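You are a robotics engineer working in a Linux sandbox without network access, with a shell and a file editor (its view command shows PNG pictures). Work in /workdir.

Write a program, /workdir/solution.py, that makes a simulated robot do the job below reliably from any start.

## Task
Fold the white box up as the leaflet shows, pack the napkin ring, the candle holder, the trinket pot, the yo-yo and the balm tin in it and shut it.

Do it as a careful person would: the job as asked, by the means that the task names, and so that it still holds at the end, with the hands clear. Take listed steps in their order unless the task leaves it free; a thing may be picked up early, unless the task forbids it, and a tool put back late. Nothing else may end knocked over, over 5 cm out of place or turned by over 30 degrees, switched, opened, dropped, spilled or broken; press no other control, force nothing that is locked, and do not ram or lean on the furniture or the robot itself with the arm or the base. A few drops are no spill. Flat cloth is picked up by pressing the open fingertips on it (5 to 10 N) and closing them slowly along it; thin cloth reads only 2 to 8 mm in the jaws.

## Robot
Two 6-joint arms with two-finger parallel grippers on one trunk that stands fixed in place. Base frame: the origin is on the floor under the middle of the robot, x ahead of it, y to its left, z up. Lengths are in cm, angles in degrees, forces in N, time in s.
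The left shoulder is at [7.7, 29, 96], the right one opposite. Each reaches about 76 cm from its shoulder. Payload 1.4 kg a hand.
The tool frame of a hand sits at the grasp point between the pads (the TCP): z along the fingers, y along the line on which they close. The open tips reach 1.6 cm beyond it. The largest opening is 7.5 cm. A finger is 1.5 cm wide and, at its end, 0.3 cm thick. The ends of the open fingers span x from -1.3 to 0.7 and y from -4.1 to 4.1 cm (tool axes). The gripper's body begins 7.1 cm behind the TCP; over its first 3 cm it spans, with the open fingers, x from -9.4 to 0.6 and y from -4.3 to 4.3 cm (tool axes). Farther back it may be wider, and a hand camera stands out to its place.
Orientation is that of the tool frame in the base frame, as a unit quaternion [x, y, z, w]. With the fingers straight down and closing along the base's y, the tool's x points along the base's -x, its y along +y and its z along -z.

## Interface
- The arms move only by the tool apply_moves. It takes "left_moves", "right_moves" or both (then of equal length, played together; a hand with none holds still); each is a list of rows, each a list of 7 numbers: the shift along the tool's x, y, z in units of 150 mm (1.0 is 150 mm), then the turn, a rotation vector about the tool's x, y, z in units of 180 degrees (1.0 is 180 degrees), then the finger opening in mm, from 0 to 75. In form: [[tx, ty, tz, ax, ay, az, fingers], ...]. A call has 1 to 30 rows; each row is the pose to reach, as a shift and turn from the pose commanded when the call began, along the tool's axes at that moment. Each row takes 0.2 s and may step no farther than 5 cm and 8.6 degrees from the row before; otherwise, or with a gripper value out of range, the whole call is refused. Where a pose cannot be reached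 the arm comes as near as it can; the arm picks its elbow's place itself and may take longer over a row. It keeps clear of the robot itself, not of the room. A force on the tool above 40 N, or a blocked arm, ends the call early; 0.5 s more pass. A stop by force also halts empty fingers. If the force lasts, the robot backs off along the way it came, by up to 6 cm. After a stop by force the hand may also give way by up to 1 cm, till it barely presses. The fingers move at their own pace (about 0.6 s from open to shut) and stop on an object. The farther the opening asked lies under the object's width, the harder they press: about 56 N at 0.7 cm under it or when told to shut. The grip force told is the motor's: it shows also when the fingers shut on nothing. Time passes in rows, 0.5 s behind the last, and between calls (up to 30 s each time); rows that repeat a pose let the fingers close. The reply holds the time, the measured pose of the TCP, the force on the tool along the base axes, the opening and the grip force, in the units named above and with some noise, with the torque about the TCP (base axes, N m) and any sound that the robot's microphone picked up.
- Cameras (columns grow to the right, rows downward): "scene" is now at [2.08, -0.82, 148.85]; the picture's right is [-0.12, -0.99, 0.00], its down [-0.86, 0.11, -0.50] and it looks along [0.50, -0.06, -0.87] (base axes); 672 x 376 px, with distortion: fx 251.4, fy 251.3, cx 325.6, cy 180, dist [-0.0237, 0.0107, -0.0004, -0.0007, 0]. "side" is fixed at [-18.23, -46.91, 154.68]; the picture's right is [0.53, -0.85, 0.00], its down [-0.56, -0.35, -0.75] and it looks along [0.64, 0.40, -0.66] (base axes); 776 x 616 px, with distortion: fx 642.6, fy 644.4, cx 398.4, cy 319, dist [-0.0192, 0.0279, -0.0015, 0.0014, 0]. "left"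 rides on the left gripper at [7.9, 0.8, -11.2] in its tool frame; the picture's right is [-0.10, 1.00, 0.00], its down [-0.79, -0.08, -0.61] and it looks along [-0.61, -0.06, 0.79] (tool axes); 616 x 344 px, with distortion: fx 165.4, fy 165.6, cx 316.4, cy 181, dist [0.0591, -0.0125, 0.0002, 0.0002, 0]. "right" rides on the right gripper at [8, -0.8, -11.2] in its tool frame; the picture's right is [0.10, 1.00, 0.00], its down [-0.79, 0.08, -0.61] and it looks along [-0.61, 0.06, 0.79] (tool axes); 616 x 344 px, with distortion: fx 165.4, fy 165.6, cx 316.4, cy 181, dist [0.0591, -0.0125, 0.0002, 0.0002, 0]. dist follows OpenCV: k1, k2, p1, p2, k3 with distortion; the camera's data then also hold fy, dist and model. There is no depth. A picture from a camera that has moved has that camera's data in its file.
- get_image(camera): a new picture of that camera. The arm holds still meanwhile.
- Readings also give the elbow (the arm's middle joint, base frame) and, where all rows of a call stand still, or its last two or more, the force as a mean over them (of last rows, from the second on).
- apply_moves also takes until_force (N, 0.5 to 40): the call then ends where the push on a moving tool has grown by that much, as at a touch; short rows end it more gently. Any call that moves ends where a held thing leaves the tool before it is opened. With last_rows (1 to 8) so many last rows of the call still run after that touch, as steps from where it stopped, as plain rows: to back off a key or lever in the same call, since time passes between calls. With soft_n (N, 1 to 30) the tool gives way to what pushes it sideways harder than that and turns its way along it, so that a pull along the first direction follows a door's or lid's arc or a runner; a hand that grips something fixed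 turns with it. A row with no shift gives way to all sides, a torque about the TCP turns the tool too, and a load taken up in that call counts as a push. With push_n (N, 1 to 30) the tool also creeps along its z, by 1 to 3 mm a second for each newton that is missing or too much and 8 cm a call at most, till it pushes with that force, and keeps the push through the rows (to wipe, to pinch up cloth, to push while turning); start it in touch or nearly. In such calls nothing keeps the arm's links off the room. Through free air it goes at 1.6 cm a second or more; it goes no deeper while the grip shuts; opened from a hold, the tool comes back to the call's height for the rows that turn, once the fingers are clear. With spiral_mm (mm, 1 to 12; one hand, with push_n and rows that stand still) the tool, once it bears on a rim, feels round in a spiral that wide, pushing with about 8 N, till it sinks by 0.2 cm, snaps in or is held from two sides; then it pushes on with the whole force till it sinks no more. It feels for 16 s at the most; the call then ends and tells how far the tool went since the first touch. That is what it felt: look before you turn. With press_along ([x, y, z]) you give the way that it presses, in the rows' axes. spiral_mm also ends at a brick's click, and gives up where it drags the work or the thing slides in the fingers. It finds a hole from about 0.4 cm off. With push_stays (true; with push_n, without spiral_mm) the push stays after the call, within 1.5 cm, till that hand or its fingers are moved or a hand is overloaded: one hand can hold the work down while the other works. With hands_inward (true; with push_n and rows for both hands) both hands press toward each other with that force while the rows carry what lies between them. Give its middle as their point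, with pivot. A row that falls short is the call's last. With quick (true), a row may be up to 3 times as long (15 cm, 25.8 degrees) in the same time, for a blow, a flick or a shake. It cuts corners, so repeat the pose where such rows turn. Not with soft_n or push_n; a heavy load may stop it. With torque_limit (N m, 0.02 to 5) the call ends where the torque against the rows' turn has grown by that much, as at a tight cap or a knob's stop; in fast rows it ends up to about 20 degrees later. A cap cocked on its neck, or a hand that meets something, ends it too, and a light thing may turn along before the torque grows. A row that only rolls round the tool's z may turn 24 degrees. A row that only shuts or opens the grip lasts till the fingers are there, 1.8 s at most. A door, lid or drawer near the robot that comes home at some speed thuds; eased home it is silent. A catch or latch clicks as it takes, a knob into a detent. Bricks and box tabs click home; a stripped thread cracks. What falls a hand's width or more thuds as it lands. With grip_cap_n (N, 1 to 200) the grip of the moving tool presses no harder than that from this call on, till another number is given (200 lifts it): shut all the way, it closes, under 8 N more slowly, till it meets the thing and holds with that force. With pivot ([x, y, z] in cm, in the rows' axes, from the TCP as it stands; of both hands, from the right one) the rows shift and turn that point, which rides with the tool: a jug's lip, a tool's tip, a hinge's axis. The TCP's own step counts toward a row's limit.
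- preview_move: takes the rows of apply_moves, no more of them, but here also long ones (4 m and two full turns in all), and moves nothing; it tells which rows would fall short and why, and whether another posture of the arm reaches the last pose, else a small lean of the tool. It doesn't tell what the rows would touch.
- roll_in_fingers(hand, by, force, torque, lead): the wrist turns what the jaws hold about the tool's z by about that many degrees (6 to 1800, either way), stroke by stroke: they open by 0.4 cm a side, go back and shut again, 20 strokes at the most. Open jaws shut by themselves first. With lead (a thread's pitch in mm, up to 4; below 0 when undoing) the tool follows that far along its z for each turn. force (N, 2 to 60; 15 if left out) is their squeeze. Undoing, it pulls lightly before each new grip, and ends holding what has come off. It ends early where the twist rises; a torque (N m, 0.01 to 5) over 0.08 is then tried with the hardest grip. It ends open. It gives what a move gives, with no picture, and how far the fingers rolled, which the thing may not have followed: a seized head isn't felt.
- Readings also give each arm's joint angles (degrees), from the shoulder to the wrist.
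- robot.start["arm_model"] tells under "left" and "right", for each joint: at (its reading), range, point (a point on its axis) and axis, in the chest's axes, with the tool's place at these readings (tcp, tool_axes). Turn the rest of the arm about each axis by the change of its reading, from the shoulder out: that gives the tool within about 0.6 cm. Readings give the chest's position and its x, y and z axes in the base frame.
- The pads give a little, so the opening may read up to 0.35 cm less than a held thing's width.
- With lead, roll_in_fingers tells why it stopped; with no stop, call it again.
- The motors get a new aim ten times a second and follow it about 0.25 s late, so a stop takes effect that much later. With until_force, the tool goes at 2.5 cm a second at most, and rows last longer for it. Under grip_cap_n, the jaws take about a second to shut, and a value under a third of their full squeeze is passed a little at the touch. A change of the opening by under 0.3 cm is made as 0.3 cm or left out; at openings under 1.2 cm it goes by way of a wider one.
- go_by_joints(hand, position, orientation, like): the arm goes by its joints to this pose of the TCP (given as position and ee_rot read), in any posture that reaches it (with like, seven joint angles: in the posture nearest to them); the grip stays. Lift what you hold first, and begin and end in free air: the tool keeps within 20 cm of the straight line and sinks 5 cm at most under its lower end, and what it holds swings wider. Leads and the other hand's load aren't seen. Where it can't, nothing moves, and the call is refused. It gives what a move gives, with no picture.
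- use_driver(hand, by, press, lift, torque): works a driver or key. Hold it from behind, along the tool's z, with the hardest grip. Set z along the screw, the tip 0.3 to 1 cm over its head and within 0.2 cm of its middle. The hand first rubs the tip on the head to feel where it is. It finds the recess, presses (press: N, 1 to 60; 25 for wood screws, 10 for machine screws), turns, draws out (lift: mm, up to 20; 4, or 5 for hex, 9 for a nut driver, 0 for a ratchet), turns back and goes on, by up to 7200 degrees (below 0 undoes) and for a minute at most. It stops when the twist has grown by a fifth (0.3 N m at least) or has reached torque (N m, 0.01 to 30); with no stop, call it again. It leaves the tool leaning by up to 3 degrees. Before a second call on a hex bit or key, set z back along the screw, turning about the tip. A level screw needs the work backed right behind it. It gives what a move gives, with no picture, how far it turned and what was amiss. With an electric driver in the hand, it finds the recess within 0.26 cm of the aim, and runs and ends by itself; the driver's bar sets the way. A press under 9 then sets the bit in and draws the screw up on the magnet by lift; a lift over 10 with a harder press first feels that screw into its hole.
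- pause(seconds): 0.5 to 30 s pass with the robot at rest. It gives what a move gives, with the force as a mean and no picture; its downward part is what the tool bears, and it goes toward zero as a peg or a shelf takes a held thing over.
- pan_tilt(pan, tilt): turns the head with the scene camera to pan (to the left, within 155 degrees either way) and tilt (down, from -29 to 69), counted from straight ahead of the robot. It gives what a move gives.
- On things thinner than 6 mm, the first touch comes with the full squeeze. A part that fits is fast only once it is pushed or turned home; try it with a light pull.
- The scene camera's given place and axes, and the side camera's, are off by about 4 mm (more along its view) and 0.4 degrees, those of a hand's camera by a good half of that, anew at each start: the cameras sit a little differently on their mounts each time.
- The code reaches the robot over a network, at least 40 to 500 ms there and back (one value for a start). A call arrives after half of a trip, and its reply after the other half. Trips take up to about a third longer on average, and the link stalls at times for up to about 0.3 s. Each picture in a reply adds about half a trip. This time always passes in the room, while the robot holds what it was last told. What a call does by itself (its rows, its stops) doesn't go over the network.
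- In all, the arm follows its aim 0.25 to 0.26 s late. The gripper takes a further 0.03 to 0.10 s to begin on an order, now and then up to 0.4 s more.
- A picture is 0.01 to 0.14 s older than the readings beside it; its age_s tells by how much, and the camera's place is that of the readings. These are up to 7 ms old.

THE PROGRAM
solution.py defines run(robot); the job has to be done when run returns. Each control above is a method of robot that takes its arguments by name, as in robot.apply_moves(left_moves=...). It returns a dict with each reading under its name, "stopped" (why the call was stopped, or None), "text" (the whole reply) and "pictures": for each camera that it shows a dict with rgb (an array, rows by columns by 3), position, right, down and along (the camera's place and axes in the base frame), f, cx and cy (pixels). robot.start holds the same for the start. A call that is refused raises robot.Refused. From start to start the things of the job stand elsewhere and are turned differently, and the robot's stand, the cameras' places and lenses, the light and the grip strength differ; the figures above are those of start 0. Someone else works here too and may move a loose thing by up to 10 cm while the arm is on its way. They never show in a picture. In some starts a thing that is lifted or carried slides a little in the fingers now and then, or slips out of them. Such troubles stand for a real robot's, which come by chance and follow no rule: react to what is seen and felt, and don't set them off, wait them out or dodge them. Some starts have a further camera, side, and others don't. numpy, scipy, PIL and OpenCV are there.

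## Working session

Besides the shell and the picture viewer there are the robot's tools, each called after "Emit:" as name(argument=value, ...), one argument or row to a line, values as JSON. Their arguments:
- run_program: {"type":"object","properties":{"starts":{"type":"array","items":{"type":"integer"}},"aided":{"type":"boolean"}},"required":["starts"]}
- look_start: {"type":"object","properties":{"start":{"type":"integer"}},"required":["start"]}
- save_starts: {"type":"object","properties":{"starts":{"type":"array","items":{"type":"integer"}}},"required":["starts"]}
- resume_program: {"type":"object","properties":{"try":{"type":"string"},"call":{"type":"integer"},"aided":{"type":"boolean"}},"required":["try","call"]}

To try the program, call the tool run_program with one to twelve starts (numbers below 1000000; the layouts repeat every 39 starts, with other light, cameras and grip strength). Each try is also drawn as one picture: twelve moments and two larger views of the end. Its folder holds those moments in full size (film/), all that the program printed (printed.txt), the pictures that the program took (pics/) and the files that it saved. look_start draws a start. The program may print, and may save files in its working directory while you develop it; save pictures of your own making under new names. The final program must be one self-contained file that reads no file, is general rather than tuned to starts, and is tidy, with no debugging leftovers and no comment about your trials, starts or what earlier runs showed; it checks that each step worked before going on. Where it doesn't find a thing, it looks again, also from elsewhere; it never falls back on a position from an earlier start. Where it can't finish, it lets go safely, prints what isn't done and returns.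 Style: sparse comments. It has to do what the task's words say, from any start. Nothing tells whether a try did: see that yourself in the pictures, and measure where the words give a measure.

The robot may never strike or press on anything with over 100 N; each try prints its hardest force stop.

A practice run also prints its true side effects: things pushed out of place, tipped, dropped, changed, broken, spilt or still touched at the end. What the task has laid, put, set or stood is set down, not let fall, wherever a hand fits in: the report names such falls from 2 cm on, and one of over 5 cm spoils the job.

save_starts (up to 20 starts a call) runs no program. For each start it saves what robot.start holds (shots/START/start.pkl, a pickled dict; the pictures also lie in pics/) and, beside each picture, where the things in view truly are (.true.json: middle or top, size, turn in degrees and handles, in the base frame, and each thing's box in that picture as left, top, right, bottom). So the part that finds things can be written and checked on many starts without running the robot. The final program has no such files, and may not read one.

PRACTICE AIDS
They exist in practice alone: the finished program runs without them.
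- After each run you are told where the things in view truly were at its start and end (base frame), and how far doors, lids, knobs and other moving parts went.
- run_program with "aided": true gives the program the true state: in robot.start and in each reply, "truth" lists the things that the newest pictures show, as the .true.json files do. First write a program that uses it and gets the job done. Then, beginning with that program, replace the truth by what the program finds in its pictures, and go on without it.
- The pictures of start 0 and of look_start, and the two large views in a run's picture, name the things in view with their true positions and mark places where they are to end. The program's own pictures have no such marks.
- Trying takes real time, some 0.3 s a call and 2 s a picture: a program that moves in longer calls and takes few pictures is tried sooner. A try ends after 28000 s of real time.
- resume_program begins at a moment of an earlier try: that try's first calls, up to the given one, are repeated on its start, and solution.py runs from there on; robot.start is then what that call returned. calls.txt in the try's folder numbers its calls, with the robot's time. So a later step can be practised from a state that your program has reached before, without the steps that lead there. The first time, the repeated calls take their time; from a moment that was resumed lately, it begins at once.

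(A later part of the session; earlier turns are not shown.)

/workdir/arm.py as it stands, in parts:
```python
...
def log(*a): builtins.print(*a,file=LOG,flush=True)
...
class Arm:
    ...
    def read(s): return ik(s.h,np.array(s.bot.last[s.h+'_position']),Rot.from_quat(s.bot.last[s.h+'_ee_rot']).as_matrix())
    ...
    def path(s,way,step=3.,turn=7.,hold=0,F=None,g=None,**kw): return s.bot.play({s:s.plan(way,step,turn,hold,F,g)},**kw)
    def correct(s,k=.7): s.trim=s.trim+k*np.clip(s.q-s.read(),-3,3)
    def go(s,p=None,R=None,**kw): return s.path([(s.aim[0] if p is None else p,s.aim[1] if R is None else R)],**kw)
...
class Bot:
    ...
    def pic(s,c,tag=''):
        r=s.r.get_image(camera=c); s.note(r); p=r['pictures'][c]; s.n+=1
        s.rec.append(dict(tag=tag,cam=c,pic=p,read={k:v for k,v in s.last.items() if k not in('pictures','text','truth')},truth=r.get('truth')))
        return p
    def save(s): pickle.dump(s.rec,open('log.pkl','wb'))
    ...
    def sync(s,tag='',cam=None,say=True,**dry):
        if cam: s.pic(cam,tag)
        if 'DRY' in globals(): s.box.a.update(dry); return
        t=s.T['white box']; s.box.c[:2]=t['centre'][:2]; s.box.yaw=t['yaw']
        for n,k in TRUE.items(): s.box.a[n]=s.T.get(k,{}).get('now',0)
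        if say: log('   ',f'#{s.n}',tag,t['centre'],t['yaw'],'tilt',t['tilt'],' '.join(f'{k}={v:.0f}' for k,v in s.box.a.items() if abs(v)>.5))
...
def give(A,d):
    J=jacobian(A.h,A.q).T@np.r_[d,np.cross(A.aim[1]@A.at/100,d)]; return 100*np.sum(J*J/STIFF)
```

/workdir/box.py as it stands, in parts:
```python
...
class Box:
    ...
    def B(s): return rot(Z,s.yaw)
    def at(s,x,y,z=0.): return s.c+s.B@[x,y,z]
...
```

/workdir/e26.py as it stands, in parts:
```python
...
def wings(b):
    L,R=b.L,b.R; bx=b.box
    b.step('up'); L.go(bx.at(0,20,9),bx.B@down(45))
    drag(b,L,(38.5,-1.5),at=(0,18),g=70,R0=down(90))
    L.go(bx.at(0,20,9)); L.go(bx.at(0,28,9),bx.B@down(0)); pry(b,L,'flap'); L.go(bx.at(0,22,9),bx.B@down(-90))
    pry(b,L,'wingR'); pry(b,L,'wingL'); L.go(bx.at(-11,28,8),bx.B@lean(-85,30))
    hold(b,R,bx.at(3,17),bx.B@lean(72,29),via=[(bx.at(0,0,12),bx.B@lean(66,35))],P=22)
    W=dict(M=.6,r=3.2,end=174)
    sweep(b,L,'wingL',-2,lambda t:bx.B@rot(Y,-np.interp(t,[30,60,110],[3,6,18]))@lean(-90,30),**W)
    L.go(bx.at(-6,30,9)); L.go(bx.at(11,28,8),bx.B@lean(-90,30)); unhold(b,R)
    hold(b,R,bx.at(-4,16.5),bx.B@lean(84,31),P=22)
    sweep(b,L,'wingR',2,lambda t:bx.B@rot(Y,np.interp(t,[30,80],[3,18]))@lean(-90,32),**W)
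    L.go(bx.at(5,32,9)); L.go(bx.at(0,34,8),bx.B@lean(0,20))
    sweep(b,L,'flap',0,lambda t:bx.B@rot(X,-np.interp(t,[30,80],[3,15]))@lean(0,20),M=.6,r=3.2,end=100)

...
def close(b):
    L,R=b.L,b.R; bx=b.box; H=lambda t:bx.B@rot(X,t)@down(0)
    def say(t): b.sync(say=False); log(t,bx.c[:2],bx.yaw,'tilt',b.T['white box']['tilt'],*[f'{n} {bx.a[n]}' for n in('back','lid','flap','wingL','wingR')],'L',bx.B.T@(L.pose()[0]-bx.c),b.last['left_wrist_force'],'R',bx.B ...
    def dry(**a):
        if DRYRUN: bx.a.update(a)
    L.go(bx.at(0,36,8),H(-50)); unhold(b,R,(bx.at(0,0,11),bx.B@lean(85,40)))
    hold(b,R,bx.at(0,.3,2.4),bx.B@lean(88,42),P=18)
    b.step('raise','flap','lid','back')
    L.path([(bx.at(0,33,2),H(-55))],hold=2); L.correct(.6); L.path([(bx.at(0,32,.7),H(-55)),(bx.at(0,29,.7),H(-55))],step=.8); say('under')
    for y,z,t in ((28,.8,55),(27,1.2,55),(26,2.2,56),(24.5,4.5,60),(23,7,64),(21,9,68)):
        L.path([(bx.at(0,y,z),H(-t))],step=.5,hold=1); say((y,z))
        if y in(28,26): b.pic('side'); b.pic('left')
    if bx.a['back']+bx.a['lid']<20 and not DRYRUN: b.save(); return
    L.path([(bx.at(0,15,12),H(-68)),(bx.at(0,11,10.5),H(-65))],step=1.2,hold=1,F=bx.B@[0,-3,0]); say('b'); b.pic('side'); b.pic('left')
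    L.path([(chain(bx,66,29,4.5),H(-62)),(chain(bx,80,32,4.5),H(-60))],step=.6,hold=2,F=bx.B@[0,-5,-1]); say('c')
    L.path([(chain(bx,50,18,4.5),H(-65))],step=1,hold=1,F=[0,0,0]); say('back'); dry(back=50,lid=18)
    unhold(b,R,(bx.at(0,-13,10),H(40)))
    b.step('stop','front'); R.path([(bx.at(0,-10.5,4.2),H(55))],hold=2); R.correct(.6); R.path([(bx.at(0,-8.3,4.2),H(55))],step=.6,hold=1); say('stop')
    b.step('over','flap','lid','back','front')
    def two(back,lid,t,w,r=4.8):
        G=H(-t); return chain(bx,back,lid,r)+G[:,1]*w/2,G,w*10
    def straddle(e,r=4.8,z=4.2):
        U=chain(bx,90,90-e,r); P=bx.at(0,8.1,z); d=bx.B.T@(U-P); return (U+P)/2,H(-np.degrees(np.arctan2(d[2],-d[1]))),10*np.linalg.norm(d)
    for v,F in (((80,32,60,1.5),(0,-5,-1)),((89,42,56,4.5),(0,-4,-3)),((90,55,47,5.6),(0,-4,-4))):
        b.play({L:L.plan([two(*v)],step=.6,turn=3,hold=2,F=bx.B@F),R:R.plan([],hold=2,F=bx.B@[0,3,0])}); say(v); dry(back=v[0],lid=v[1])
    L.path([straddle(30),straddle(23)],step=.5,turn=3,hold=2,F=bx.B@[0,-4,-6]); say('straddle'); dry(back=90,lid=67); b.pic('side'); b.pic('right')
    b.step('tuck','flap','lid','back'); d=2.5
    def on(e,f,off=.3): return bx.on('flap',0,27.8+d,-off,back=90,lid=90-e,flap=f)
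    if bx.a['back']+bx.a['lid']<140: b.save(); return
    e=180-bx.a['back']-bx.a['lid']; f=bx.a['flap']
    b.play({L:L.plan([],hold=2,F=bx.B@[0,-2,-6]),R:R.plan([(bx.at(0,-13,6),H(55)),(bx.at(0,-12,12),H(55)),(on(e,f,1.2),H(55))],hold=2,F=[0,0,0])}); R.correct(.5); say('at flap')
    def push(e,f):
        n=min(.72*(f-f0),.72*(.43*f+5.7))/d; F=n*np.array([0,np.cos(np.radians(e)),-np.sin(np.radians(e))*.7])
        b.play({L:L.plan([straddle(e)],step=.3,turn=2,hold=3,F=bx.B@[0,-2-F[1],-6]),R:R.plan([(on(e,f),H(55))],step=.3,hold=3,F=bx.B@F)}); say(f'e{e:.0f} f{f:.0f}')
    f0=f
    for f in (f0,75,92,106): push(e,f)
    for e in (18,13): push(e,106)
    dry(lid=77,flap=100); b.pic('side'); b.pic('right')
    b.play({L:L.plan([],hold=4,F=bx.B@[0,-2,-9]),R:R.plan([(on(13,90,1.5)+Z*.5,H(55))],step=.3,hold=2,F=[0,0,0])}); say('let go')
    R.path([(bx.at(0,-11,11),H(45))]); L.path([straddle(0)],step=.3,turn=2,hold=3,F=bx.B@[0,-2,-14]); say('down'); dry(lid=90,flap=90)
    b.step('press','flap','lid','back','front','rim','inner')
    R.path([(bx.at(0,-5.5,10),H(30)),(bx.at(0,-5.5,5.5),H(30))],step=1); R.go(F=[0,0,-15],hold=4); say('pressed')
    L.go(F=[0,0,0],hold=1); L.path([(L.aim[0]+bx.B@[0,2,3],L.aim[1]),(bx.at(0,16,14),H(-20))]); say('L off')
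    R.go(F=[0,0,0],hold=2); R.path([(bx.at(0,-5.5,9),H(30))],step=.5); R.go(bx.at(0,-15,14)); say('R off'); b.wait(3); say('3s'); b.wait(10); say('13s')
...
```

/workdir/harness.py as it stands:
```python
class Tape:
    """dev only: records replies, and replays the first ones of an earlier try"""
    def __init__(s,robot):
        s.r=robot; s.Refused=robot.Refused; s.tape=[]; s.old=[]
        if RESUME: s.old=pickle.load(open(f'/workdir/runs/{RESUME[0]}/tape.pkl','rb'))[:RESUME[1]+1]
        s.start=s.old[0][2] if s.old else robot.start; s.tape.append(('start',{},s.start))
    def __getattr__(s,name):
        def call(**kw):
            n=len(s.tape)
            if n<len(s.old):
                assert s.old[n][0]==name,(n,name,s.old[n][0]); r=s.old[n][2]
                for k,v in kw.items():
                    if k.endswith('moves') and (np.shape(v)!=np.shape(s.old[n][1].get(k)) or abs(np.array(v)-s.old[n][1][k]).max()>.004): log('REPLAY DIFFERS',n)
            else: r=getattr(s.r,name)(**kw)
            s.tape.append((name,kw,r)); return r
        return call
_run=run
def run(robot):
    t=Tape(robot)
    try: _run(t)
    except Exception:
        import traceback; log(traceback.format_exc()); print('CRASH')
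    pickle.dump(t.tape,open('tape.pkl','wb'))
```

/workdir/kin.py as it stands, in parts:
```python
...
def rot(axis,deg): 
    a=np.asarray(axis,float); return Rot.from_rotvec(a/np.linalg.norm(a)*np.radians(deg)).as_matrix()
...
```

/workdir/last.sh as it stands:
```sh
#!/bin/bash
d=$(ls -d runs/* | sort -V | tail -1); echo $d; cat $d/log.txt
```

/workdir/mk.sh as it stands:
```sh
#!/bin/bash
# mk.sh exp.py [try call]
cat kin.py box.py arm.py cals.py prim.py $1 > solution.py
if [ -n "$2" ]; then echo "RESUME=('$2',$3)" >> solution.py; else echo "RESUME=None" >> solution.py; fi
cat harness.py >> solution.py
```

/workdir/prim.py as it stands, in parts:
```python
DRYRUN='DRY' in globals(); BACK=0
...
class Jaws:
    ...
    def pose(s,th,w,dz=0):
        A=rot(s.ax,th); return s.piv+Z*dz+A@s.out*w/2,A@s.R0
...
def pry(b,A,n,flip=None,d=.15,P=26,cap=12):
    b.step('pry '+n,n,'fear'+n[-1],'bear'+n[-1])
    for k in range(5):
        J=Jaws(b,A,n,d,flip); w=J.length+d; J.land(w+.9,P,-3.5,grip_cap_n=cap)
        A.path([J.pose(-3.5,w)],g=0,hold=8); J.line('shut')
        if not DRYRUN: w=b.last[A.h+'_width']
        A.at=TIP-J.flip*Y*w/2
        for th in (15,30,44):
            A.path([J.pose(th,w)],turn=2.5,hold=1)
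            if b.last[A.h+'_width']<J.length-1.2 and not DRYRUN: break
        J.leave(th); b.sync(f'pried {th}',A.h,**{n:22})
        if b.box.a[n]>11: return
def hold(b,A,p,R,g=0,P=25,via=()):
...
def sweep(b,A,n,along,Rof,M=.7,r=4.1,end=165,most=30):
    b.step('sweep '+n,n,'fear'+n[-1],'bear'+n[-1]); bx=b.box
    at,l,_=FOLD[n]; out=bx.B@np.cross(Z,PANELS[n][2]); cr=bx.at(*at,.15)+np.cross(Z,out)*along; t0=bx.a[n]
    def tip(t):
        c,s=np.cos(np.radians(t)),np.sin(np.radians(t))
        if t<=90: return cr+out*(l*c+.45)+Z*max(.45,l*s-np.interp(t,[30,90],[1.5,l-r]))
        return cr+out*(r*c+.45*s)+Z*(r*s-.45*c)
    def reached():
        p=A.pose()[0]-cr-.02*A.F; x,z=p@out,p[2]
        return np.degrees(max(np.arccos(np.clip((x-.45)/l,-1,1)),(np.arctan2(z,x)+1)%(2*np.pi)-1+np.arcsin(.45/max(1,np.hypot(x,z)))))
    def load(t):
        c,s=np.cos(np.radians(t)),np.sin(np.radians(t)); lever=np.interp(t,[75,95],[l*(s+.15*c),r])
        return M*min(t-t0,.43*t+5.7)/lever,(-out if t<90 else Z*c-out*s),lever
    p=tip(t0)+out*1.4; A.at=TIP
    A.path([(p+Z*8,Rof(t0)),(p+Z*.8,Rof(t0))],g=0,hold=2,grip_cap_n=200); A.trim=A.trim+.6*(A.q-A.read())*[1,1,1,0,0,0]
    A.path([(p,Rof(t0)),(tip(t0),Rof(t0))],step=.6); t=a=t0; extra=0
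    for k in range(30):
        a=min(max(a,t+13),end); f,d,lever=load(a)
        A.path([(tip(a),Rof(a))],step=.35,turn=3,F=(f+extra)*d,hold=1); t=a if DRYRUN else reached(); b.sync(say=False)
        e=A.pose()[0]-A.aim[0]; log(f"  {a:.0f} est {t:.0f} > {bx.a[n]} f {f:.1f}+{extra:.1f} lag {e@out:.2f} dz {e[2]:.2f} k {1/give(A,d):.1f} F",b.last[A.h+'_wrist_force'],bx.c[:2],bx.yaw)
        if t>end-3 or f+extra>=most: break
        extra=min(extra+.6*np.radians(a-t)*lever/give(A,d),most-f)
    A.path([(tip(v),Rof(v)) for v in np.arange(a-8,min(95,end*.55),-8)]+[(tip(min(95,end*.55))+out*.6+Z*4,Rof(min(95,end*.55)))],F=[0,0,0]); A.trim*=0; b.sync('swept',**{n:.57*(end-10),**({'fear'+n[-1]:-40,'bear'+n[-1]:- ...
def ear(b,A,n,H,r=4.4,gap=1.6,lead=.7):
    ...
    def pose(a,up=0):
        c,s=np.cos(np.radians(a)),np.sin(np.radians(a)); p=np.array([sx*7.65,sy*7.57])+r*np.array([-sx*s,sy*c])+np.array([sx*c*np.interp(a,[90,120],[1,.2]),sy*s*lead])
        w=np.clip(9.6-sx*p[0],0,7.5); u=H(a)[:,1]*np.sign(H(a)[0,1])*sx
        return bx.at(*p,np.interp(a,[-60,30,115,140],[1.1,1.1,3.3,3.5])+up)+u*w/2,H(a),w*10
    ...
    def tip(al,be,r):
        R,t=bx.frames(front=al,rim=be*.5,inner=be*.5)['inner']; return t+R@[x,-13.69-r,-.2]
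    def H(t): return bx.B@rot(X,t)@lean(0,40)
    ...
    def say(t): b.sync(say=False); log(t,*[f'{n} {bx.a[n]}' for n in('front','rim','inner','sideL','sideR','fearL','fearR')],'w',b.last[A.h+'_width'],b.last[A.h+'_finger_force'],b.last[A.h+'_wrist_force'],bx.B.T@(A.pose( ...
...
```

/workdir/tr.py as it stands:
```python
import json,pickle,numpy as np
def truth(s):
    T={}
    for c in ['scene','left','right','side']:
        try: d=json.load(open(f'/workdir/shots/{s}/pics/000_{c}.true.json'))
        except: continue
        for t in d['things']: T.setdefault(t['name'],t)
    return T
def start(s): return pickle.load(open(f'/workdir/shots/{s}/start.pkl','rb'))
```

```bash
cd /workdir
python3 - <<'EOF'
s=open('prim.py').read()
s=s.replace("""        if t<=90: return cr+out*(l*c+.45)+Z*max(.45,l*s-np.interp(t,[30,90],[1.5,l-r]))""","""        if t<=90: return cr+out*(l*c+.45)+Z*(l*s-l+r)""")
s=s.replace("t0=bx.a[n]\n    def tip(t):","t0=bx.a[n]; r=max(r,l+.4-l*np.sin(np.radians(t0)))\n    def tip(t):")
i=s.index("    A.path([(p,Rof(t0)),(tip(t0),Rof(t0))],step=.6); t=a=t0"); j=s.index("    A.path([(tip(v),Rof(v)) for v in np.arange(a-8")
s=s[:i]+'''    A.path([(p,Rof(t0))],step=.6,hold=1); up=np.clip(p[2]-A.pose()[0][2],-.5,.5)*.7; t=a=t0; extra=0
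    A.path([(tip(t0)+Z*up,Rof(t0))],step=.5,F=-out*2)
    for k in range(30):
        a=min(a+13,max(a+4,t+22),end); f,d,lever=load(a)
        A.path([(tip(a)+Z*up,Rof(a))],step=.35,turn=3,F=(f+extra)*d,hold=1); t=a if DRYRUN else reached(); b.sync(say=False)
        e=A.pose()[0]-tip(a); log(f"  {a:.0f} est {t:.0f} > {bx.a[n]} f {f:.1f}+{extra:.1f} lag {e@out:.2f} dz {e[2]:.2f} k {1/give(A,d):.1f} F",b.last[A.h+'_wrist_force'],bx.c[:2],bx.yaw)
        if t>end-3 or f+extra>=most: break
        if a<105: up=np.clip(up-.5*e[2],-.8,.8)
        if a<70: extra=min(2.5,extra+2*max(0,e@out-.35))
        else: extra=min(extra+.45*np.radians(a-t)*lever/give(A,d),most-f)
'''+s[j:]
s=s.replace("return M*min(t-t0,.43*t+5.7)/lever,","return max(3.5,M*min(t-t0,.43*t+5.7)/lever),")
s=s.replace("if b.box.a[n]>11: return","if b.box.a[n]>15: return")
open('prim.py','w').write(s)
s=open('e26.py').read()
s=s.replace("M=.6,r=3.2","M=.7,r=3.2")
i=s.index("    L.path([(bx.at(0,33,2)"); j=s.index("    L.path([(bx.at(0,15,12)")
s=s[:i]+'''    f=bx.a['flap']
    def pinch(back,lid,bend=0,d=2.4): return bx.on('flap',0,27.8+d,0,back=back,lid=lid,flap=f-bend),H(back+lid+f-bend-90)
    L.path([pinch(0,0,0,8),pinch(0,0,0,5.5)],g=25,hold=2,grip_cap_n=10); L.correct(.6); L.path([pinch(0,0)],step=.8); L.path([pinch(0,0,0,2.38)],g=0,hold=6); say('pinched'); log(b.last['left_width'],b.last['left_finger_force'])
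    L.path([pinch(42*k,28*k,8*k) for k in np.arange(.1,1.01,.1)],step=1.2,turn=4,hold=2); say('lifted')
    L.path([pinch(42*k,28*k,8*k) for k in np.arange(.9,.45,-.1)],step=1.5,turn=5); L.go(g=30,hold=3); L.path([pinch(20,13,0,7)]); say('left it'); L.trim*=0; dry(back=12,lid=8); b.pic('side')
    L.path([(bx.at(0,34,10),H(-30)),(bx.at(0,33,3),H(-55))],g=0,grip_cap_n=200); L.path([(bx.at(0,25,2),H(-57)),(bx.at(0,23,6),H(-64)),(bx.at(0,21,9),H(-68))],step=1.2,hold=1); say('under')
    if bx.a['back']+bx.a['lid']<20 and not DRYRUN: b.save(); return
'''+s[j:]
s=s.replace("L.go(bx.at(0,36,8),H(-50)); unhold","L.go(bx.at(0,36,10),H(-37)); unhold")
s=s.replace("(((80,32,60,1.5),(0,-5,-1)),((89,42,56,4.5),(0,-4,-3))","(((85,25,60,1.5),(0,-3,-1)),((90,42,56,4.5),(0,-3,-3))").replace("F=bx.B@[0,-2-F[1],-6]","F=bx.B@[0,-F[1],-6]")
s=s.replace("    L.go(bx.at(5,32,9))","    if min(bx.a['wingL'],bx.a['wingR'])<84 and not DRYRUN: raise RuntimeError('wings')\n    L.go(bx.at(5,32,9))")
open('e26.py','w').write(s)
EOF
./mk.sh e26.py; FROM=041_start28:90 python3 dry.py 28 'raise'
```

```text
CRASH
raise          
d [38.5 -1.5] 0 tilt 0 back 0.0 lid 0.0 flap 53 wingL 93.47999999999999 wingR 93.47999999999999 L [-0.   29.17  2.  ] [0.7, 0.1, -0.7] R [-1.   -1.73  0.58] [3.7, 1.0, -0.3]
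0.0 0.2
UNREACHABLE left [38.5  14.25 93.64] [ 33.24  41.64  58.27  94.43 110.7   35.87]
Traceback (most recent call last):
  File "/workdir/solution.py", line 361, in run
    try: _run(t)
  File "/workdir/solution.py", line 340, in run
    close(b); b.pic('side'); b.save()
  File "/workdir/solution.py", line 302, in close
    L.path([pinch(42*k,28*k,8*k) for k in np.arange(.1,1.01,.1)],step=1.2,turn=4,hold=2); say('lifted')
  File "/workdir/solution.py", line 105, in path
  File "/workdir/solution.py", line 101, in plan
    q=s.joints(*p); s.lead=np.clip(s.lead+(q-s.q)*3,-LAG,LAG); s.q=q
  File "/workdir/solution.py", line 89, in joints
    if q is None or min((q-s.off-LIM[:,0]).min(),(LIM[:,1]-q+s.off).min())<0: log('UNREACHABLE',s.h,p,q); s.bot.save(); raise RuntimeError('unreachable')
RuntimeError: unreachable
```

```bash
cd /workdir; sed -i 's/,H(back+lid+f-bend-90)/,bx.B@rot(X,back+lid+f-bend-90)@lean(0,25)/' e26.py; ./mk.sh e26.py; FROM=041_start28:90 python3 dry.py 28 'raise' | cut -c1-200
```

```text
raise          box 0.1(lfing/wingR)
dry ok, t= 750
```

Emit:
resume_program(
  try="041_start28",
  call=234,
  aided=true,
)

```text
start 28: the program ran to its end; ended at 642 s after 88 calls; force stops 0; side effects: gift box lid is still touched; picture: runs/046_start28/film.png
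truly, at the start (base frame, cm): white box middle [40.3, 21.9, 74.1], turned 8.0 degrees; napkin ring middle [40.8, -13.0, 75.0], turned -77.0 degrees; white box inside top [40.3, 22.1, 74.3], turned 8.0 degrees; candle holder middle [39.6, -25.4, 75.0], turned 97.0 degrees; trinket pot middle [32.2, -9.9, 75.1], turned 38.0 degrees; yo-yo middle [55.7, -17.6, 75.1], turned -125.0 degrees; balm tin middle [47.3, -5.2, 74.9], turned -77.0 degrees; white box left front ear middle [31.6, 10.2, 74.1], turned to -0.0 degrees (shut 90.0, open 0.0); white box left side middle [30.2, 20.6, 74.1], turned to -0.0 degrees (shut 90.0, open 0.0); white box front wall middle [41.7, 11.6, 74.1], turned to -0.0 degrees (shut 90.0, open 0.0); white box wall top middle [42.1, 8.7, 74.1], turned to -0.0 degrees (shut 90.0, open 0.0); white box inner wall middle [42.5, 5.9, 74.1], turned to -0.0 degrees (shut 90.0, open 0.0); white box left back ear middle [28.8, 30.9, 74.1], turned to 0.0 degrees (shut 90.0, open 0.0); white box back wall middle [38.9, 32.3, 74.1], turned to -0.0 degrees (shut 90.0, open 0.0); white box right front ear middle [51.8, 12.9, 74.1], turned to -0.0 degrees (shut 90.0, open 0.0); white box right side middle [50.4, 23.3, 74.1], turned to -0.0 degrees (shut 90.0, open 0.0)
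truly, at the end (base frame, cm): white box middle [38.7, -1.3, 74.2], turned 0.0 degrees; napkin ring middle [34.6, -5.2, 75.3], turned -19.0 degrees; white box inside top [38.7, -1.2, 74.3], turned 0.0 degrees; candle holder middle [42.8, -4.7, 75.4], turned 178.0 degrees; trinket pot middle [38.7, -1.0, 75.4], turned 91.0 degrees; yo-yo middle [35.0, 3.2, 75.4], turned -49.0 degrees; balm tin middle [42.9, 3.4, 75.3], turned -17.0 degrees; white box left lid wing middle [30.6, 19.5, 75.8], turned to 59.0 degrees (shut 90.0, open 0.0); white box right lid wing middle [45.8, 19.4, 76.1], turned to 97.3 degrees (shut 90.0, open 0.0); white box lid middle [38.8, 19.1, 74.1], turned to 0.2 degrees (shut 90.0, open 0.0); white box back wall middle [38.7, 9.1, 74.1], turned to -0.2 degrees (shut 90.0, open 0.0); white box left back ear middle [33.9, 6.4, 76.8], turned to 87.3 degrees (shut 90.0, open 0.0); white box right back ear middle [43.5, 6.3, 76.7], turned to 88.3 degrees (shut 90.0, open 0.0); white box lid flap middle [38.9, 28.5, 74.8], turned to 19.2 degrees (shut 90.0, open 0.0); white box left side middle [30.9, -1.3, 76.7], turned to 88.8 degrees (shut 90.0, open 0.0); white box right side middle [46.3, -1.4, 76.7], turned to 89.6 degrees (shut 90.0, open 0.0)
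truly, parts that move: white box left front ear turns from 90 (shut) to 0 (open) degrees: -0 at the start, -0 to -0 on the way, -0 at the end; white box left side turns from 90 (shut) to 0 (open) degrees: -0 at the start, -0 to 88.9 on the way, 88.8 at the end; white box front wall turns from 90 (shut) to 0 (open) degrees: -0 at the start, -0 to 89.5 on the way, 89.5 at the end; white box wall top turns from 90 (shut) to 0 (open) degrees: -0 at the start, -0 to 80.9 on the way, 80.8 at the end; white box inner wall turns from 90 (shut) to 0 (open) degrees: -0 at the start, -0 to 98.3 on the way, 98.3 at the end; white box left back ear turns from 90 (shut) to 0 (open) degrees: 0 at the start, 0 to 87.5 on the way, 87.3 at the end; white box back wall turns from 90 (shut) to 0 (open) degrees: -0 at the start, -0.2 to 0.4 on the way, -0.2 at the end; white box right front ear turns from 90 (shut) to 0 (open) degrees: -0 at the start, -0 to 89.6 on the way, 89.6 at the end
CRASH
```

```bash
cd /workdir; ./last.sh | sed -E 's/front=[0-9]+ rim=[0-9]+ inner=[0-9]+//; s/(side|fear|bear)[LR]=[0-9]+ ?//g; s/ tilt 0//' | grep -v "shut roll\|^==" | cut -c1-190
```

```text
runs/046_start28
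    #8 dragged [38.6, -1.5, 74.1] 0.0  flap=1 wingR=1
    #20 pried 44 [38.6, -1.5, 74.1] 0.0  flap=19 wingR=1
    #31 pried 44 [38.8, -1.6, 74.1] 0.0  flap=19 wingR=20
    #41 pried 44 [38.7, -1.5, 74.1] 0.0  flap=19 wingL=20 wingR=20
 572.3 holds right aim [ 3.  17.   0.3] err [-1.26 -0.06 -0.18] dq [ 0.85 -1.98  4.44 -2.45 -0.33 -0.11] F [-1.9, -3.6, 23.0] w 0.0 35.9
  33 est 31 > 31.9 f 3.5+0.0 lag -0.02 dz 0.22 k 3.8 F [-1.1, -2.0, -3.6] [38.7 -1.5] 0.0
  46 est 41 > 40.5 f 5.0+0.0 lag 0.16 dz 0.03 k 3.8 F [-2.8, -3.5, -4.0] [38.7 -1.5] 0.0
  59 est 51 > 49.3 f 5.4+0.0 lag 0.40 dz -0.05 k 3.9 F [-2.6, -0.9, -5.7] [38.7 -1.5] 0.0
  72 est 56 > 54.3 f 6.0+0.1 lag 0.93 dz -0.19 k 3.9 F [0.6, 0.2, -2.2] [38.6 -1.4] 0.0
  78 est 62 > 60.0 f 6.6+2.2 lag 0.93 dz -0.07 k 4.0 F [-4.1, 0.2, -0.2] [38.6 -1.4] 0.0
  84 est 66 > 63.1 f 7.7+4.2 lag 1.12 dz -0.09 k 4.0 F [-8.9, 0.7, 9.9] [38.7 -1.4] 0.0
  88 est 97 > 96.4 f 8.5+6.5 lag -0.89 dz 0.50 k 4.0 F [-6.2, 0.4, -2.3] [38.6 -1.4] -1.0
  101 est 119 > 120.0 f 10.6+5.5 lag -1.66 dz 0.42 k 5.0 F [-2.9, -0.5, 3.5] [38.6 -1.4] -1.0
  114 est 146 > 59.0 f 11.8+3.2 lag -2.45 dz 0.51 k 7.4 F [-0.3, 0.0, 3.6] [38.6 -1.4] -1.0
  127 est 152 > 59.0 f 13.1+-2.6 lag -1.91 dz 0.27 k 12.3 F [-3.4, -0.8, 0.9] [38.6 -1.4] -1.0
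  140 est 148 > 59.0 f 14.3+-10.4 lag -0.72 dz -0.14 k 23.5 F [-1.8, 0.3, 1.7] [38.6 -1.4] -1.0
  153 est 160 > 59.0 f 15.5+-15.0 lag -0.07 dz -0.35 k 37.6 F [-2.7, 0.3, 2.6] [38.6 -1.4] -1.0
  166 est 169 > 59.0 f 16.7+-20.9 lag -0.13 dz -0.04 k 27.1 F [-3.2, -1.3, 2.1] [38.6 -1.4] -1.0
  174 est 177 > 59.0 f 17.4+-22.8 lag -0.38 dz -0.02 k 18.4 F [-2.8, 0.2, 2.1] [38.6 -1.4] -1.0
    #63 swept [38.6, -1.4, 74.2] -1.0  flap=19 wingL=59 wingR=20
 612.6 holds right aim [-3.71 16.57  0.3 ] err [-1.25 -0.37 -0.09] dq [ 0.78 -1.58  3.29 -1.4  -0.35 -0.2 ] F [-1.8, -3.8, 24.5] w 0.0 35.7
  33 est 35 > 29.4 f 3.5+0.0 lag -0.14 dz -0.12 k 4.1 F [7.0, 0.5, -3.5] [38.6 -1.4] -1.0
  46 est 40 > 33.4 f 5.0+0.0 lag 0.19 dz -0.11 k 4.2 F [-3.9, -1.6, -0.2] [38.6 -1.4] -1.0
  59 est 48 > 42.6 f 5.4+0.0 lag 0.56 dz -0.14 k 4.4 F [-0.8, -0.6, -0.3] [38.6 -1.4] -1.0
  70 est 54 > 48.8 f 5.9+0.4 lag 0.90 dz -0.16 k 4.5 F [-0.4, 0.1, 0.0] [38.6 -1.4] 0.0
  76 est 57 > 52.2 f 6.4+1.5 lag 1.15 dz -0.16 k 4.5 F [4.5, -0.9, 2.0] [38.6 -1.4] 0.0
  80 est 62 > 57.0 f 7.0+4.4 lag 1.07 dz -0.00 k 4.6 F [8.7, -0.5, 3.6] [38.6 -1.4] 0.0
  84 est 90 > 87.4 f 7.7+7.1 lag -0.71 dz 0.33 k 4.6 F [0.5, 0.1, 0.6] [38.6 -1.4] 0.0
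  97 est 122 > 123.1 f 10.3+6.3 lag -2.04 dz 0.25 k 4.6 F [-1.2, 0.1, 1.9] [38.6 -1.3] 0.0
  110 est 135 > 136.5 f 11.5+3.4 lag -2.04 dz -0.18 k 5.0 F [8.3, 0.7, -0.4] [38.6 -1.3] 0.0
  123 est 142 > 142.6 f 12.7+0.3 lag -1.65 dz -0.28 k 5.7 F [7.1, -0.8, -0.2] [38.7 -1.3] 0.0
  136 est 150 > 151.3 f 14.0+-2.3 lag -1.34 dz -0.35 k 7.0 F [7.8, -0.8, 0.1] [38.7 -1.3] 0.0
  149 est 158 > 159.3 f 15.2+-4.8 lag -1.07 dz -0.33 k 9.0 F [6.8, -0.9, 0.1] [38.7 -1.3] 0.0
  162 est 166 > 166.5 f 16.4+-6.8 lag -0.82 dz -0.18 k 11.6 F [2.6, 0.0, 0.8] [38.7 -1.3] 0.0
  174 est 173 > 172.0 f 17.5+-7.8 lag -0.65 dz -0.04 k 13.2 F [4.1, -0.4, 9.4] [38.7 -1.3] 0.0
    #88 swept [38.7, -1.3, 74.2] 0.0  flap=19 wingL=59 wingR=97
Traceback (most recent call last):
  File "solution.py", line 361, in run
    try: _run(t)
         ~~~~^^^
  File "solution.py", line 338, in run
    b=Bot(robot,CAL[28]); b.box.a.update(front=90,rim=81,inner=98,,,,,,); wings(b)
                                                                                                                          ~~~~~^^^
  File "solution.py", line 286, in wings
    if min(bx.a['wingL'],bx.a['wingR'])<84 and not DRYRUN: raise RuntimeError('wings')
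                                                           ^^^^^^^^^^^^^^^^^^^^^^^^^^^
RuntimeError: wings
```

```bash
cd /workdir
python3 - <<'EOF'
s=open('prim.py').read()
s=s.replace("return max(3.5,M*min(t-t0,.43*t+5.7)/lever),","return max(np.interp(t-t0,[0,25],[4,8]),2.5+M*(.43*t+5.7)/lever),")
s=s.replace("        return cr+out*(r*c+.45*s)+Z*(r*s-.45*c)","        v=r-.3*min(1,(t-90)/20); return cr+out*(v*c+.45*s)+Z*(v*s-.45*c)")
s=s.replace("a=min(a+13,max(a+4,t+22),end)","a=min(max(a+13,t+5),max(a+4,t+25),end)")
s=s.replace("""        if a<70: extra=min(2.5,extra+2*max(0,e@out-.35))
        else: extra=min(extra+.45*np.radians(a-t)*lever/give(A,d),most-f)""","""        if a-t>12 or a==end: extra+=1.5 if a<140 else 5
        if t-a>8: extra=max(-3,extra-1.5)""")
open('prim.py','w').write(s)
s=open('e26.py').read()
s=s.replace("M=.7,r=3.2","M=.42,r=3.2").replace("-np.interp(t,[30,60,110],[3,6,18])","-18").replace("np.interp(t,[30,80],[3,18])","18").replace("-np.interp(t,[30,80],[3,15])","-18")
open('e26.py','w').write(s)
EOF
./mk.sh e26.py; FROM=041_start28:90 python3 dry.py 28 'sweep' | cut -c1-200
```

```text
CRASH
sweep wingL    lim 1(l3) plat 0.0(lbody)
6  71.19  27.38  97.26  56.96 -85.96]
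Traceback (most recent call last):
  File "/workdir/solution.py", line 361, in run
    try: _run(t)
  File "/workdir/solution.py", line 338, in run
    b=Bot(robot,CAL[28]); b.box.a.update(front=90,rim=81,inner=98,sideL=89,sideR=90,fearL=90,fearR=90,bearL=88,bearR=89); wings(b)
  File "/workdir/solution.py", line 285, in wings
    sweep(b,L,'wingR',2,lambda t:bx.B@rot(Y,18)@lean(-90,32),**W)
  File "/workdir/solution.py", line 223, in sweep
    A.path([(p+Z*8,Rof(t0)),(p+Z*.8,Rof(t0))],g=0,hold=2,grip_cap_n=200); A.trim=A.trim+.6*(A.q-A.read())*[1,1,1,0,0,0]
  File "/workdir/solution.py", line 105, in path
  File "/workdir/solution.py", line 101, in plan
    q=s.joints(*p); s.lead=np.clip(s.lead+(q-s.q)*3,-LAG,LAG); s.q=q
  File "/workdir/solution.py", line 89, in joints
    if q is None or min((q-s.off-LIM[:,0]).min(),(LIM[:,1]-q+s.off).min())<0: log('UNREACHABLE',s.h,p,q); s.bot.save(); raise RuntimeError('unreachable')
RuntimeError: unreachable
```

```bash
cd /workdir; python3 - <<'EOF'
s=open('e26.py').read()
s=s.replace("rot(Y,-18)","rot(Y,-np.interp(t,[25,60],[6,18]))").replace("rot(Y,18)","rot(Y,np.interp(t,[25,40,70],[3,10,18]))")
open('e26.py','w').write(s)
EOF
./mk.sh e26.py; FROM=041_start28:90 python3 dry.py 28 'sweep' | cut -c1-200
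```

```text
sweep wingL    lim 10(l3) plat 2.3(lbody)
sweep wingR    lim 7(l4)
sweep flap     
dry ok, t= 748
```

Emit:
resume_program(
  try="041_start28",
  call=234,
  aided=true,
)

```text
start 28: the program ran to its end; ended at 709 s after 122 calls; force stops 0; side effects: trinket pot is still touched; gift box lid is still touched; picture: runs/047_start28/film.png
truly, at the start (base frame, cm): white box middle [40.3, 21.9, 74.1], turned 8.0 degrees; napkin ring middle [40.8, -13.0, 75.0], turned -77.0 degrees; white box inside top [40.3, 22.1, 74.3], turned 8.0 degrees; candle holder middle [39.6, -25.4, 75.0], turned 97.0 degrees; trinket pot middle [32.2, -9.9, 75.1], turned 38.0 degrees; yo-yo middle [55.7, -17.6, 75.1], turned -125.0 degrees; balm tin middle [47.3, -5.2, 74.9], turned -77.0 degrees; white box left front ear middle [31.6, 10.2, 74.1], turned to -0.0 degrees (shut 90.0, open 0.0); white box left side middle [30.2, 20.6, 74.1], turned to -0.0 degrees (shut 90.0, open 0.0); white box front wall middle [41.7, 11.6, 74.1], turned to -0.0 degrees (shut 90.0, open 0.0); white box wall top middle [42.1, 8.7, 74.1], turned to -0.0 degrees (shut 90.0, open 0.0); white box inner wall middle [42.5, 5.9, 74.1], turned to -0.0 degrees (shut 90.0, open 0.0); white box left back ear middle [28.8, 30.9, 74.1], turned to 0.0 degrees (shut 90.0, open 0.0); white box back wall middle [38.9, 32.3, 74.1], turned to -0.0 degrees (shut 90.0, open 0.0); white box right front ear middle [51.8, 12.9, 74.1], turned to -0.0 degrees (shut 90.0, open 0.0); white box right side middle [50.4, 23.3, 74.1], turned to -0.0 degrees (shut 90.0, open 0.0)
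truly, at the end (base frame, cm): white box middle [38.9, -1.4, 74.1], turned -1.0 degrees; napkin ring middle [34.7, -5.2, 75.3], turned -20.0 degrees; white box inside top [38.9, -1.2, 74.3], turned -1.0 degrees; candle holder middle [43.0, -4.7, 75.3], turned 178.0 degrees; trinket pot middle [39.0, -0.8, 75.4], turned 90.0 degrees; yo-yo middle [35.2, 3.2, 75.4], turned -49.0 degrees; balm tin middle [43.1, 3.2, 75.2], turned -18.0 degrees; white box lid flap middle [39.2, 22.9, 87.6], turned to 54.0 degrees (shut 90.0, open 0.0); white box lid middle [39.1, 16.9, 81.2], turned to 3.2 degrees (shut 90.0, open 0.0); white box inner wall middle [38.8, -8.6, 76.8], turned to 98.6 degrees (shut 90.0, open 0.0); white box left side middle [31.2, -1.3, 76.7], turned to 88.8 degrees (shut 90.0, open 0.0); white box wall top middle [38.8, -9.0, 79.3], turned to 80.5 degrees (shut 90.0, open 0.0); white box front wall middle [38.8, -9.3, 76.7], turned to 89.5 degrees (shut 90.0, open 0.0); white box right side middle [46.5, -1.5, 76.7], turned to 89.5 degrees (shut 90.0, open 0.0); white box right lid wing middle [46.2, 15.9, 83.0], turned to 93.7 degrees (shut 90.0, open 0.0); white box left lid wing middle [32.0, 16.1, 83.0], turned to 92.6 degrees (shut 90.0, open 0.0)
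truly, parts that move: white box left front ear turns from 90 (shut) to 0 (open) degrees: -0 at the start, -0 to -0 on the way, -0 at the end; white box left side turns from 90 (shut) to 0 (open) degrees: -0 at the start, -0 to 88.9 on the way, 88.8 at the end; white box front wall turns from 90 (shut) to 0 (open) degrees: -0 at the start, -0 to 89.5 on the way, 89.5 at the end; white box wall top turns from 90 (shut) to 0 (open) degrees: -0 at the start, -0 to 80.9 on the way, 80.5 at the end; white box inner wall turns from 90 (shut) to 0 (open) degrees: -0 at the start, -0 to 98.6 on the way, 98.6 at the end; white box left back ear turns from 90 (shut) to 0 (open) degrees: 0 at the start, 0 to 87.5 on the way, 87.3 at the end; white box back wall turns from 90 (shut) to 0 (open) degrees: -0 at the start, -0.2 to 52.8 on the way, 15.9 at the end; white box right front ear turns from 90 (shut) to 0 (open) degrees: -0 at the start, -0 to 89.6 on the way, 89.6 at the end
```

```bash
cd /workdir; ./last.sh | sed -E 's/front=[0-9]+ rim=[0-9]+ inner=[0-9]+//; s/(side|fear|bear)[LR]=[0-9]+ ?//g; s/ tilt 0//' | grep -v "shut roll\|^==" | cut -c1-190
```

```text
runs/047_start28
    #8 dragged [38.6, -1.5, 74.1] 0.0  flap=1 wingR=1
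    #20 pried 44 [38.6, -1.6, 74.1] 0.0  flap=19 wingR=1
    #31 pried 44 [38.6, -1.6, 74.1] 0.0  flap=19 wingR=11
    #41 pried 44 [38.9, -1.6, 74.1] 0.0  flap=19 wingR=26
    #51 pried 44 [38.8, -1.5, 74.1] 0.0  flap=19 wingL=20 wingR=26
 590.1 holds right aim [ 3.  17.   0.3] err [-1.3  -0.23 -0.25] dq [ 0.78 -1.93  4.37 -2.01 -0.33 -0.26] F [-1.7, -3.3, 24.6] w 0.0 40.1
  33 est 33 > 31.5 f 6.1+0.0 lag -0.15 dz 0.11 k 3.8 F [-1.1, 0.1, -3.8] [38.8 -1.5] 0.0
  46 est 46 > 43.5 f 8.0+0.0 lag -0.17 dz 0.10 k 4.0 F [-2.8, 0.4, -2.0] [38.8 -1.5] 0.0
  59 est 54 > 50.2 f 8.0+0.0 lag 0.16 dz -0.10 k 4.1 F [-0.9, 0.9, -1.5] [38.8 -1.5] 0.0
  72 est 63 > 58.7 f 8.0+0.0 lag 0.47 dz -0.12 k 4.2 F [-6.9, -1.3, -2.5] [38.8 -1.5] 0.0
  85 est 80 > 77.5 f 8.0+0.0 lag 0.16 dz 0.06 k 4.2 F [-8.6, 0.4, 4.3] [38.8 -1.5] 0.0
  98 est 97 > 94.8 f 8.7+0.0 lag -0.13 dz 0.08 k 4.8 F [-8.6, -0.5, 3.2] [38.8 -1.5] 0.0
  111 est 111 > 110.4 f 9.4+0.0 lag -0.25 dz 0.01 k 6.6 F [-7.4, 0.5, 2.2] [38.8 -1.5] 0.0
  124 est 123 > 122.4 f 10.1+0.0 lag -0.18 dz -0.03 k 10.6 F [-8.5, -1.0, 1.6] [38.8 -1.5] 0.0
  137 est 135 > 135.2 f 10.8+0.0 lag -0.11 dz -0.08 k 19.9 F [-6.6, 0.0, 4.0] [38.8 -1.5] 0.0
  150 est 149 > 149.9 f 11.6+0.0 lag -0.07 dz -0.19 k 36.3 F [-6.7, 0.4, 3.7] [38.8 -1.5] 0.0
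  163 est 162 > 163.3 f 12.3+0.0 lag 0.04 dz -0.24 k 32.3 F [-4.8, -1.0, 4.7] [38.8 -1.5] 0.0
  174 est 172 > 172.0 f 12.9+0.0 lag 0.18 dz -0.20 k 18.3 F [-4.7, 1.5, 14.9] [38.8 -1.5] 0.0
    #71 swept [38.8, -1.5, 74.2] 0.0  flap=19 wingL=93 wingR=26
 627.2 holds right aim [-4.  16.5  0.3] err [-1.24 -0.31 -0.13] dq [ 0.8  -1.43  3.13 -1.42 -0.37 -0.19] F [-1.9, -6.6, 25.1] w 0.0 39.9
  39 est 36 > 35.6 f 6.1+0.0 lag 0.05 dz -0.08 k 4.3 F [-4.1, -0.7, 2.6] [38.8 -1.5] 0.0
  52 est 46 > 45.8 f 8.0+0.0 lag 0.23 dz -0.18 k 4.4 F [-1.5, 0.0, 1.5] [38.8 -1.5] 0.0
  65 est 56 > 55.8 f 8.0+0.0 lag 0.43 dz -0.18 k 4.5 F [-2.0, -0.9, 0.7] [38.8 -1.5] 0.0
  78 est 71 > 70.1 f 8.0+0.0 lag 0.37 dz 0.08 k 4.6 F [10.8, 0.0, 2.2] [38.8 -1.5] 0.0
  91 est 90 > 91.0 f 8.1+0.0 lag -0.09 dz -0.08 k 4.6 F [8.3, 0.6, -0.9] [38.8 -1.5] 0.0
  104 est 108 > 110.5 f 9.1+0.0 lag -0.36 dz -0.06 k 4.8 F [8.0, 0.4, 0.3] [38.8 -1.5] 0.0
  117 est 122 > 124.6 f 9.9+0.0 lag -0.41 dz -0.13 k 5.3 F [8.1, 0.1, -0.5] [38.8 -1.5] 0.0
  130 est 134 > 137.4 f 10.6+0.0 lag -0.30 dz -0.25 k 6.4 F [7.8, -1.6, 0.2] [38.8 -1.4] 0.0
  143 est 148 > 150.9 f 11.3+0.0 lag -0.23 dz -0.41 k 8.1 F [0.2, -0.2, 1.1] [38.8 -1.4] 0.0
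  156 est 160 > 162.7 f 12.1+0.0 lag -0.15 dz -0.39 k 10.4 F [5.0, 0.8, 1.7] [38.8 -1.4] 0.0
  169 est 171 > 172.0 f 12.8+0.0 lag -0.03 dz -0.34 k 12.7 F [5.8, 0.2, 7.8] [38.8 -1.4] 0.0
    #93 swept [38.8, -1.4, 74.2] 0.0  flap=19 wingL=93 wingR=94
  32 est 35 > 32.2 f 6.1+0.0 lag -0.27 dz -0.04 k 5.0 F [3.1, 4.6, -2.5] [38.8 -1.4] 0.0
  45 est 49 > 47.5 f 8.0+0.0 lag -0.39 dz 0.11 k 5.1 F [3.4, 4.5, -2.5] [38.8 -1.4] 0.0
  58 est 63 > 61.5 f 8.0+0.0 lag -0.49 dz 0.12 k 5.1 F [1.1, 5.2, 0.7] [38.8 -1.4] 0.0
  71 est 78 > 77.0 f 8.0+0.0 lag -0.68 dz 0.09 k 5.2 F [3.7, 3.7, -3.0] [38.8 -1.4] 0.0
  84 est 92 > 92.2 f 8.0+0.0 lag -0.70 dz -0.01 k 5.2 F [3.3, 5.2, -1.8] [38.8 -1.4] 0.0
  97 est 107 > 107.6 f 8.6+0.0 lag -0.74 dz -0.02 k 5.6 F [4.1, 3.3, -1.7] [38.8 -1.4] 0.0
    #105 swept [38.8, -1.4, 74.2] 0.0  flap=54 wingL=93 wingR=94
 683.3 holds right aim [0.  0.3 2.7] err [-1.   -0.16 -0.25] dq [ 0.22 -0.5   1.73 -0.48 -0.84 -0.48] F [-4.3, -3.7, 18.5] w 0.0 39.7
pinched [38.8 -1.4] 0.0 back 0.1 lid -0.0 flap 54.0 wingL 92.6 wingR 93.7 L [-0.09 29.31  1.95] [-3.2, -0.9, 1.1] R [-0.95  0.23  2.44] [-2.3, -2.0, 16.3]
0.26 13.6
lifted [38.9 -1.4] -1.0 back 52.8 lid -0.0 flap 51.7 wingL 92.6 wingR 93.7 L [-0.13 15.9  19.68] [-1.5, 5.5, -1.1] R [-0.99  0.25  2.46] [-1.7, -2.0, 14.9]
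left it [38.9 -1.4] -1.0 back 15.9 lid 1.7 flap 54.2 wingL 92.6 wingR 93.7 L [ 0.35 25.2  17.11] [0.2, 0.5, -2.5] R [-0.95  0.28  2.47] [-1.3, -1.4, 14.8]
under [38.9 -1.4] -1.0 back 15.9 lid 3.2 flap 54.0 wingL 92.6 wingR 93.7 L [-0.14 21.19  8.62] [-0.6, 0.5, -1.5] R [-0.9   0.31  2.49] [-1.7, -1.9, 14.0]
```

```bash
cd /workdir
tail -2 runs/047_start28/calls.txt; python3 - <<'EOF'
s=open('e26.py').read()
s=s.replace("    if bx.a['back']+bx.a['lid']<20 and not DRYRUN: b.save(); return\n","")
s=s.replace("    if bx.a['back']+bx.a['lid']<140: b.save(); return\n    e=180-bx.a['back']-bx.a['lid'];","    e=23 if DRYRUN else np.degrees(np.arcsin((b.T['lid']['centre'][2]-79.27)/7.39))\n    if e>35: b.save(); return\n   ")
s=s.replace("'L',bx.B.T@(L.pose()","'lidc',bx.B.T@(b.T.get('lid',{'centre':bx.c})['centre']-bx.c),'L',bx.B.T@(L.pose()").replace("'tilt',b.T['white box']['tilt'],*[f'{n} {bx.a[n]}'","b.T['white box']['tilt'],*[f'{n[0]}{n[-1]} {bx.a[n]}'")
open('e26.py','w').write(s)
EOF
./mk.sh e26.py 047_start28 122; FROM=041_start28:90 python3 dry.py 28 'xx' | cut -c1-200
```

```text
355 708.1 s apply_moves
356 708.4 s get_image
dry ok, t= 748
```

```bash
cd /workdir; ./mk.sh e26.py 047_start28 121
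```

```text
(no output)
```

Emit:
resume_program(
  try="047_start28",
  call=355,
  aided=true,
)

```text
start 28: the program ran to its end; ended at 787 s after 37 calls; force stops 0; side effects: none; picture: runs/048_start28/film.png
truly, at the start (base frame, cm): white box middle [40.3, 21.9, 74.1], turned 8.0 degrees; napkin ring middle [40.8, -13.0, 75.0], turned -77.0 degrees; white box inside top [40.3, 22.1, 74.3], turned 8.0 degrees; candle holder middle [39.6, -25.4, 75.0], turned 97.0 degrees; trinket pot middle [32.2, -9.9, 75.1], turned 38.0 degrees; yo-yo middle [55.7, -17.6, 75.1], turned -125.0 degrees; balm tin middle [47.3, -5.2, 74.9], turned -77.0 degrees; white box left front ear middle [31.6, 10.2, 74.1], turned to -0.0 degrees (shut 90.0, open 0.0); white box left side middle [30.2, 20.6, 74.1], turned to -0.0 degrees (shut 90.0, open 0.0); white box front wall middle [41.7, 11.6, 74.1], turned to -0.0 degrees (shut 90.0, open 0.0); white box wall top middle [42.1, 8.7, 74.1], turned to -0.0 degrees (shut 90.0, open 0.0); white box inner wall middle [42.5, 5.9, 74.1], turned to -0.0 degrees (shut 90.0, open 0.0); white box left back ear middle [28.8, 30.9, 74.1], turned to 0.0 degrees (shut 90.0, open 0.0); white box back wall middle [38.9, 32.3, 74.1], turned to -0.0 degrees (shut 90.0, open 0.0); white box right front ear middle [51.8, 12.9, 74.1], turned to -0.0 degrees (shut 90.0, open 0.0); white box right side middle [50.4, 23.3, 74.1], turned to -0.0 degrees (shut 90.0, open 0.0)
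truly, at the end (base frame, cm): white box middle [38.5, -3.8, 74.1], turned 0.0 degrees; napkin ring middle [34.4, -7.7, 75.3], turned -19.0 degrees; white box inside top [38.5, -3.7, 74.3], turned 0.0 degrees; candle holder middle [42.6, -7.1, 75.3], turned 178.0 degrees; trinket pot middle [38.6, -3.2, 75.4], turned 90.0 degrees; yo-yo middle [34.8, 0.7, 75.4], turned -49.0 degrees; balm tin middle [42.7, 0.8, 75.2], turned -18.0 degrees; white box lid middle [38.6, 5.6, 85.2], turned to 53.9 degrees (shut 90.0, open 0.0); white box lid flap middle [38.5, 3.5, 94.5], turned to -1.6 degrees (shut 90.0, open 0.0); white box left lid wing middle [31.4, 3.7, 85.1], turned to 92.3 degrees (shut 90.0, open 0.0); white box right lid wing middle [45.7, 3.6, 85.1], turned to 92.3 degrees (shut 90.0, open 0.0); white box wall top middle [38.5, -11.4, 79.3], turned to 80.1 degrees (shut 90.0, open 0.0); white box back wall middle [38.6, 5.7, 76.1], turned to 49.7 degrees (shut 90.0, open 0.0); white box front wall middle [38.5, -11.8, 76.7], turned to 89.5 degrees (shut 90.0, open 0.0); white box inner wall middle [38.5, -11.1, 76.8], turned to 99.0 degrees (shut 90.0, open 0.0); white box left back ear middle [33.7, 3.9, 76.7], turned to 88.2 degrees (shut 90.0, open 0.0)
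truly, parts that move: white box left front ear turns from 90 (shut) to 0 (open) degrees: -0 at the start, -0 to 90.7 on the way, 89.6 at the end; white box left side turns from 90 (shut) to 0 (open) degrees: -0 at the start, -0 to 89.3 on the way, 89.3 at the end; white box front wall turns from 90 (shut) to 0 (open) degrees: -0 at the start, -0 to 90.5 on the way, 89.5 at the end; white box wall top turns from 90 (shut) to 0 (open) degrees: -0 at the start, -0 to 80.9 on the way, 80.1 at the end; white box inner wall turns from 90 (shut) to 0 (open) degrees: -0 at the start, -0 to 99 on the way, 99 at the end; white box left back ear turns from 90 (shut) to 0 (open) degrees: 0 at the start, 0 to 96.1 on the way, 88.2 at the end; white box back wall turns from 90 (shut) to 0 (open) degrees: -0 at the start, -0.2 to 90.8 on the way, 49.7 at the end; white box right front ear turns from 90 (shut) to 0 (open) degrees: -0 at the start, -0 to -0 on the way, -0 at the end
```

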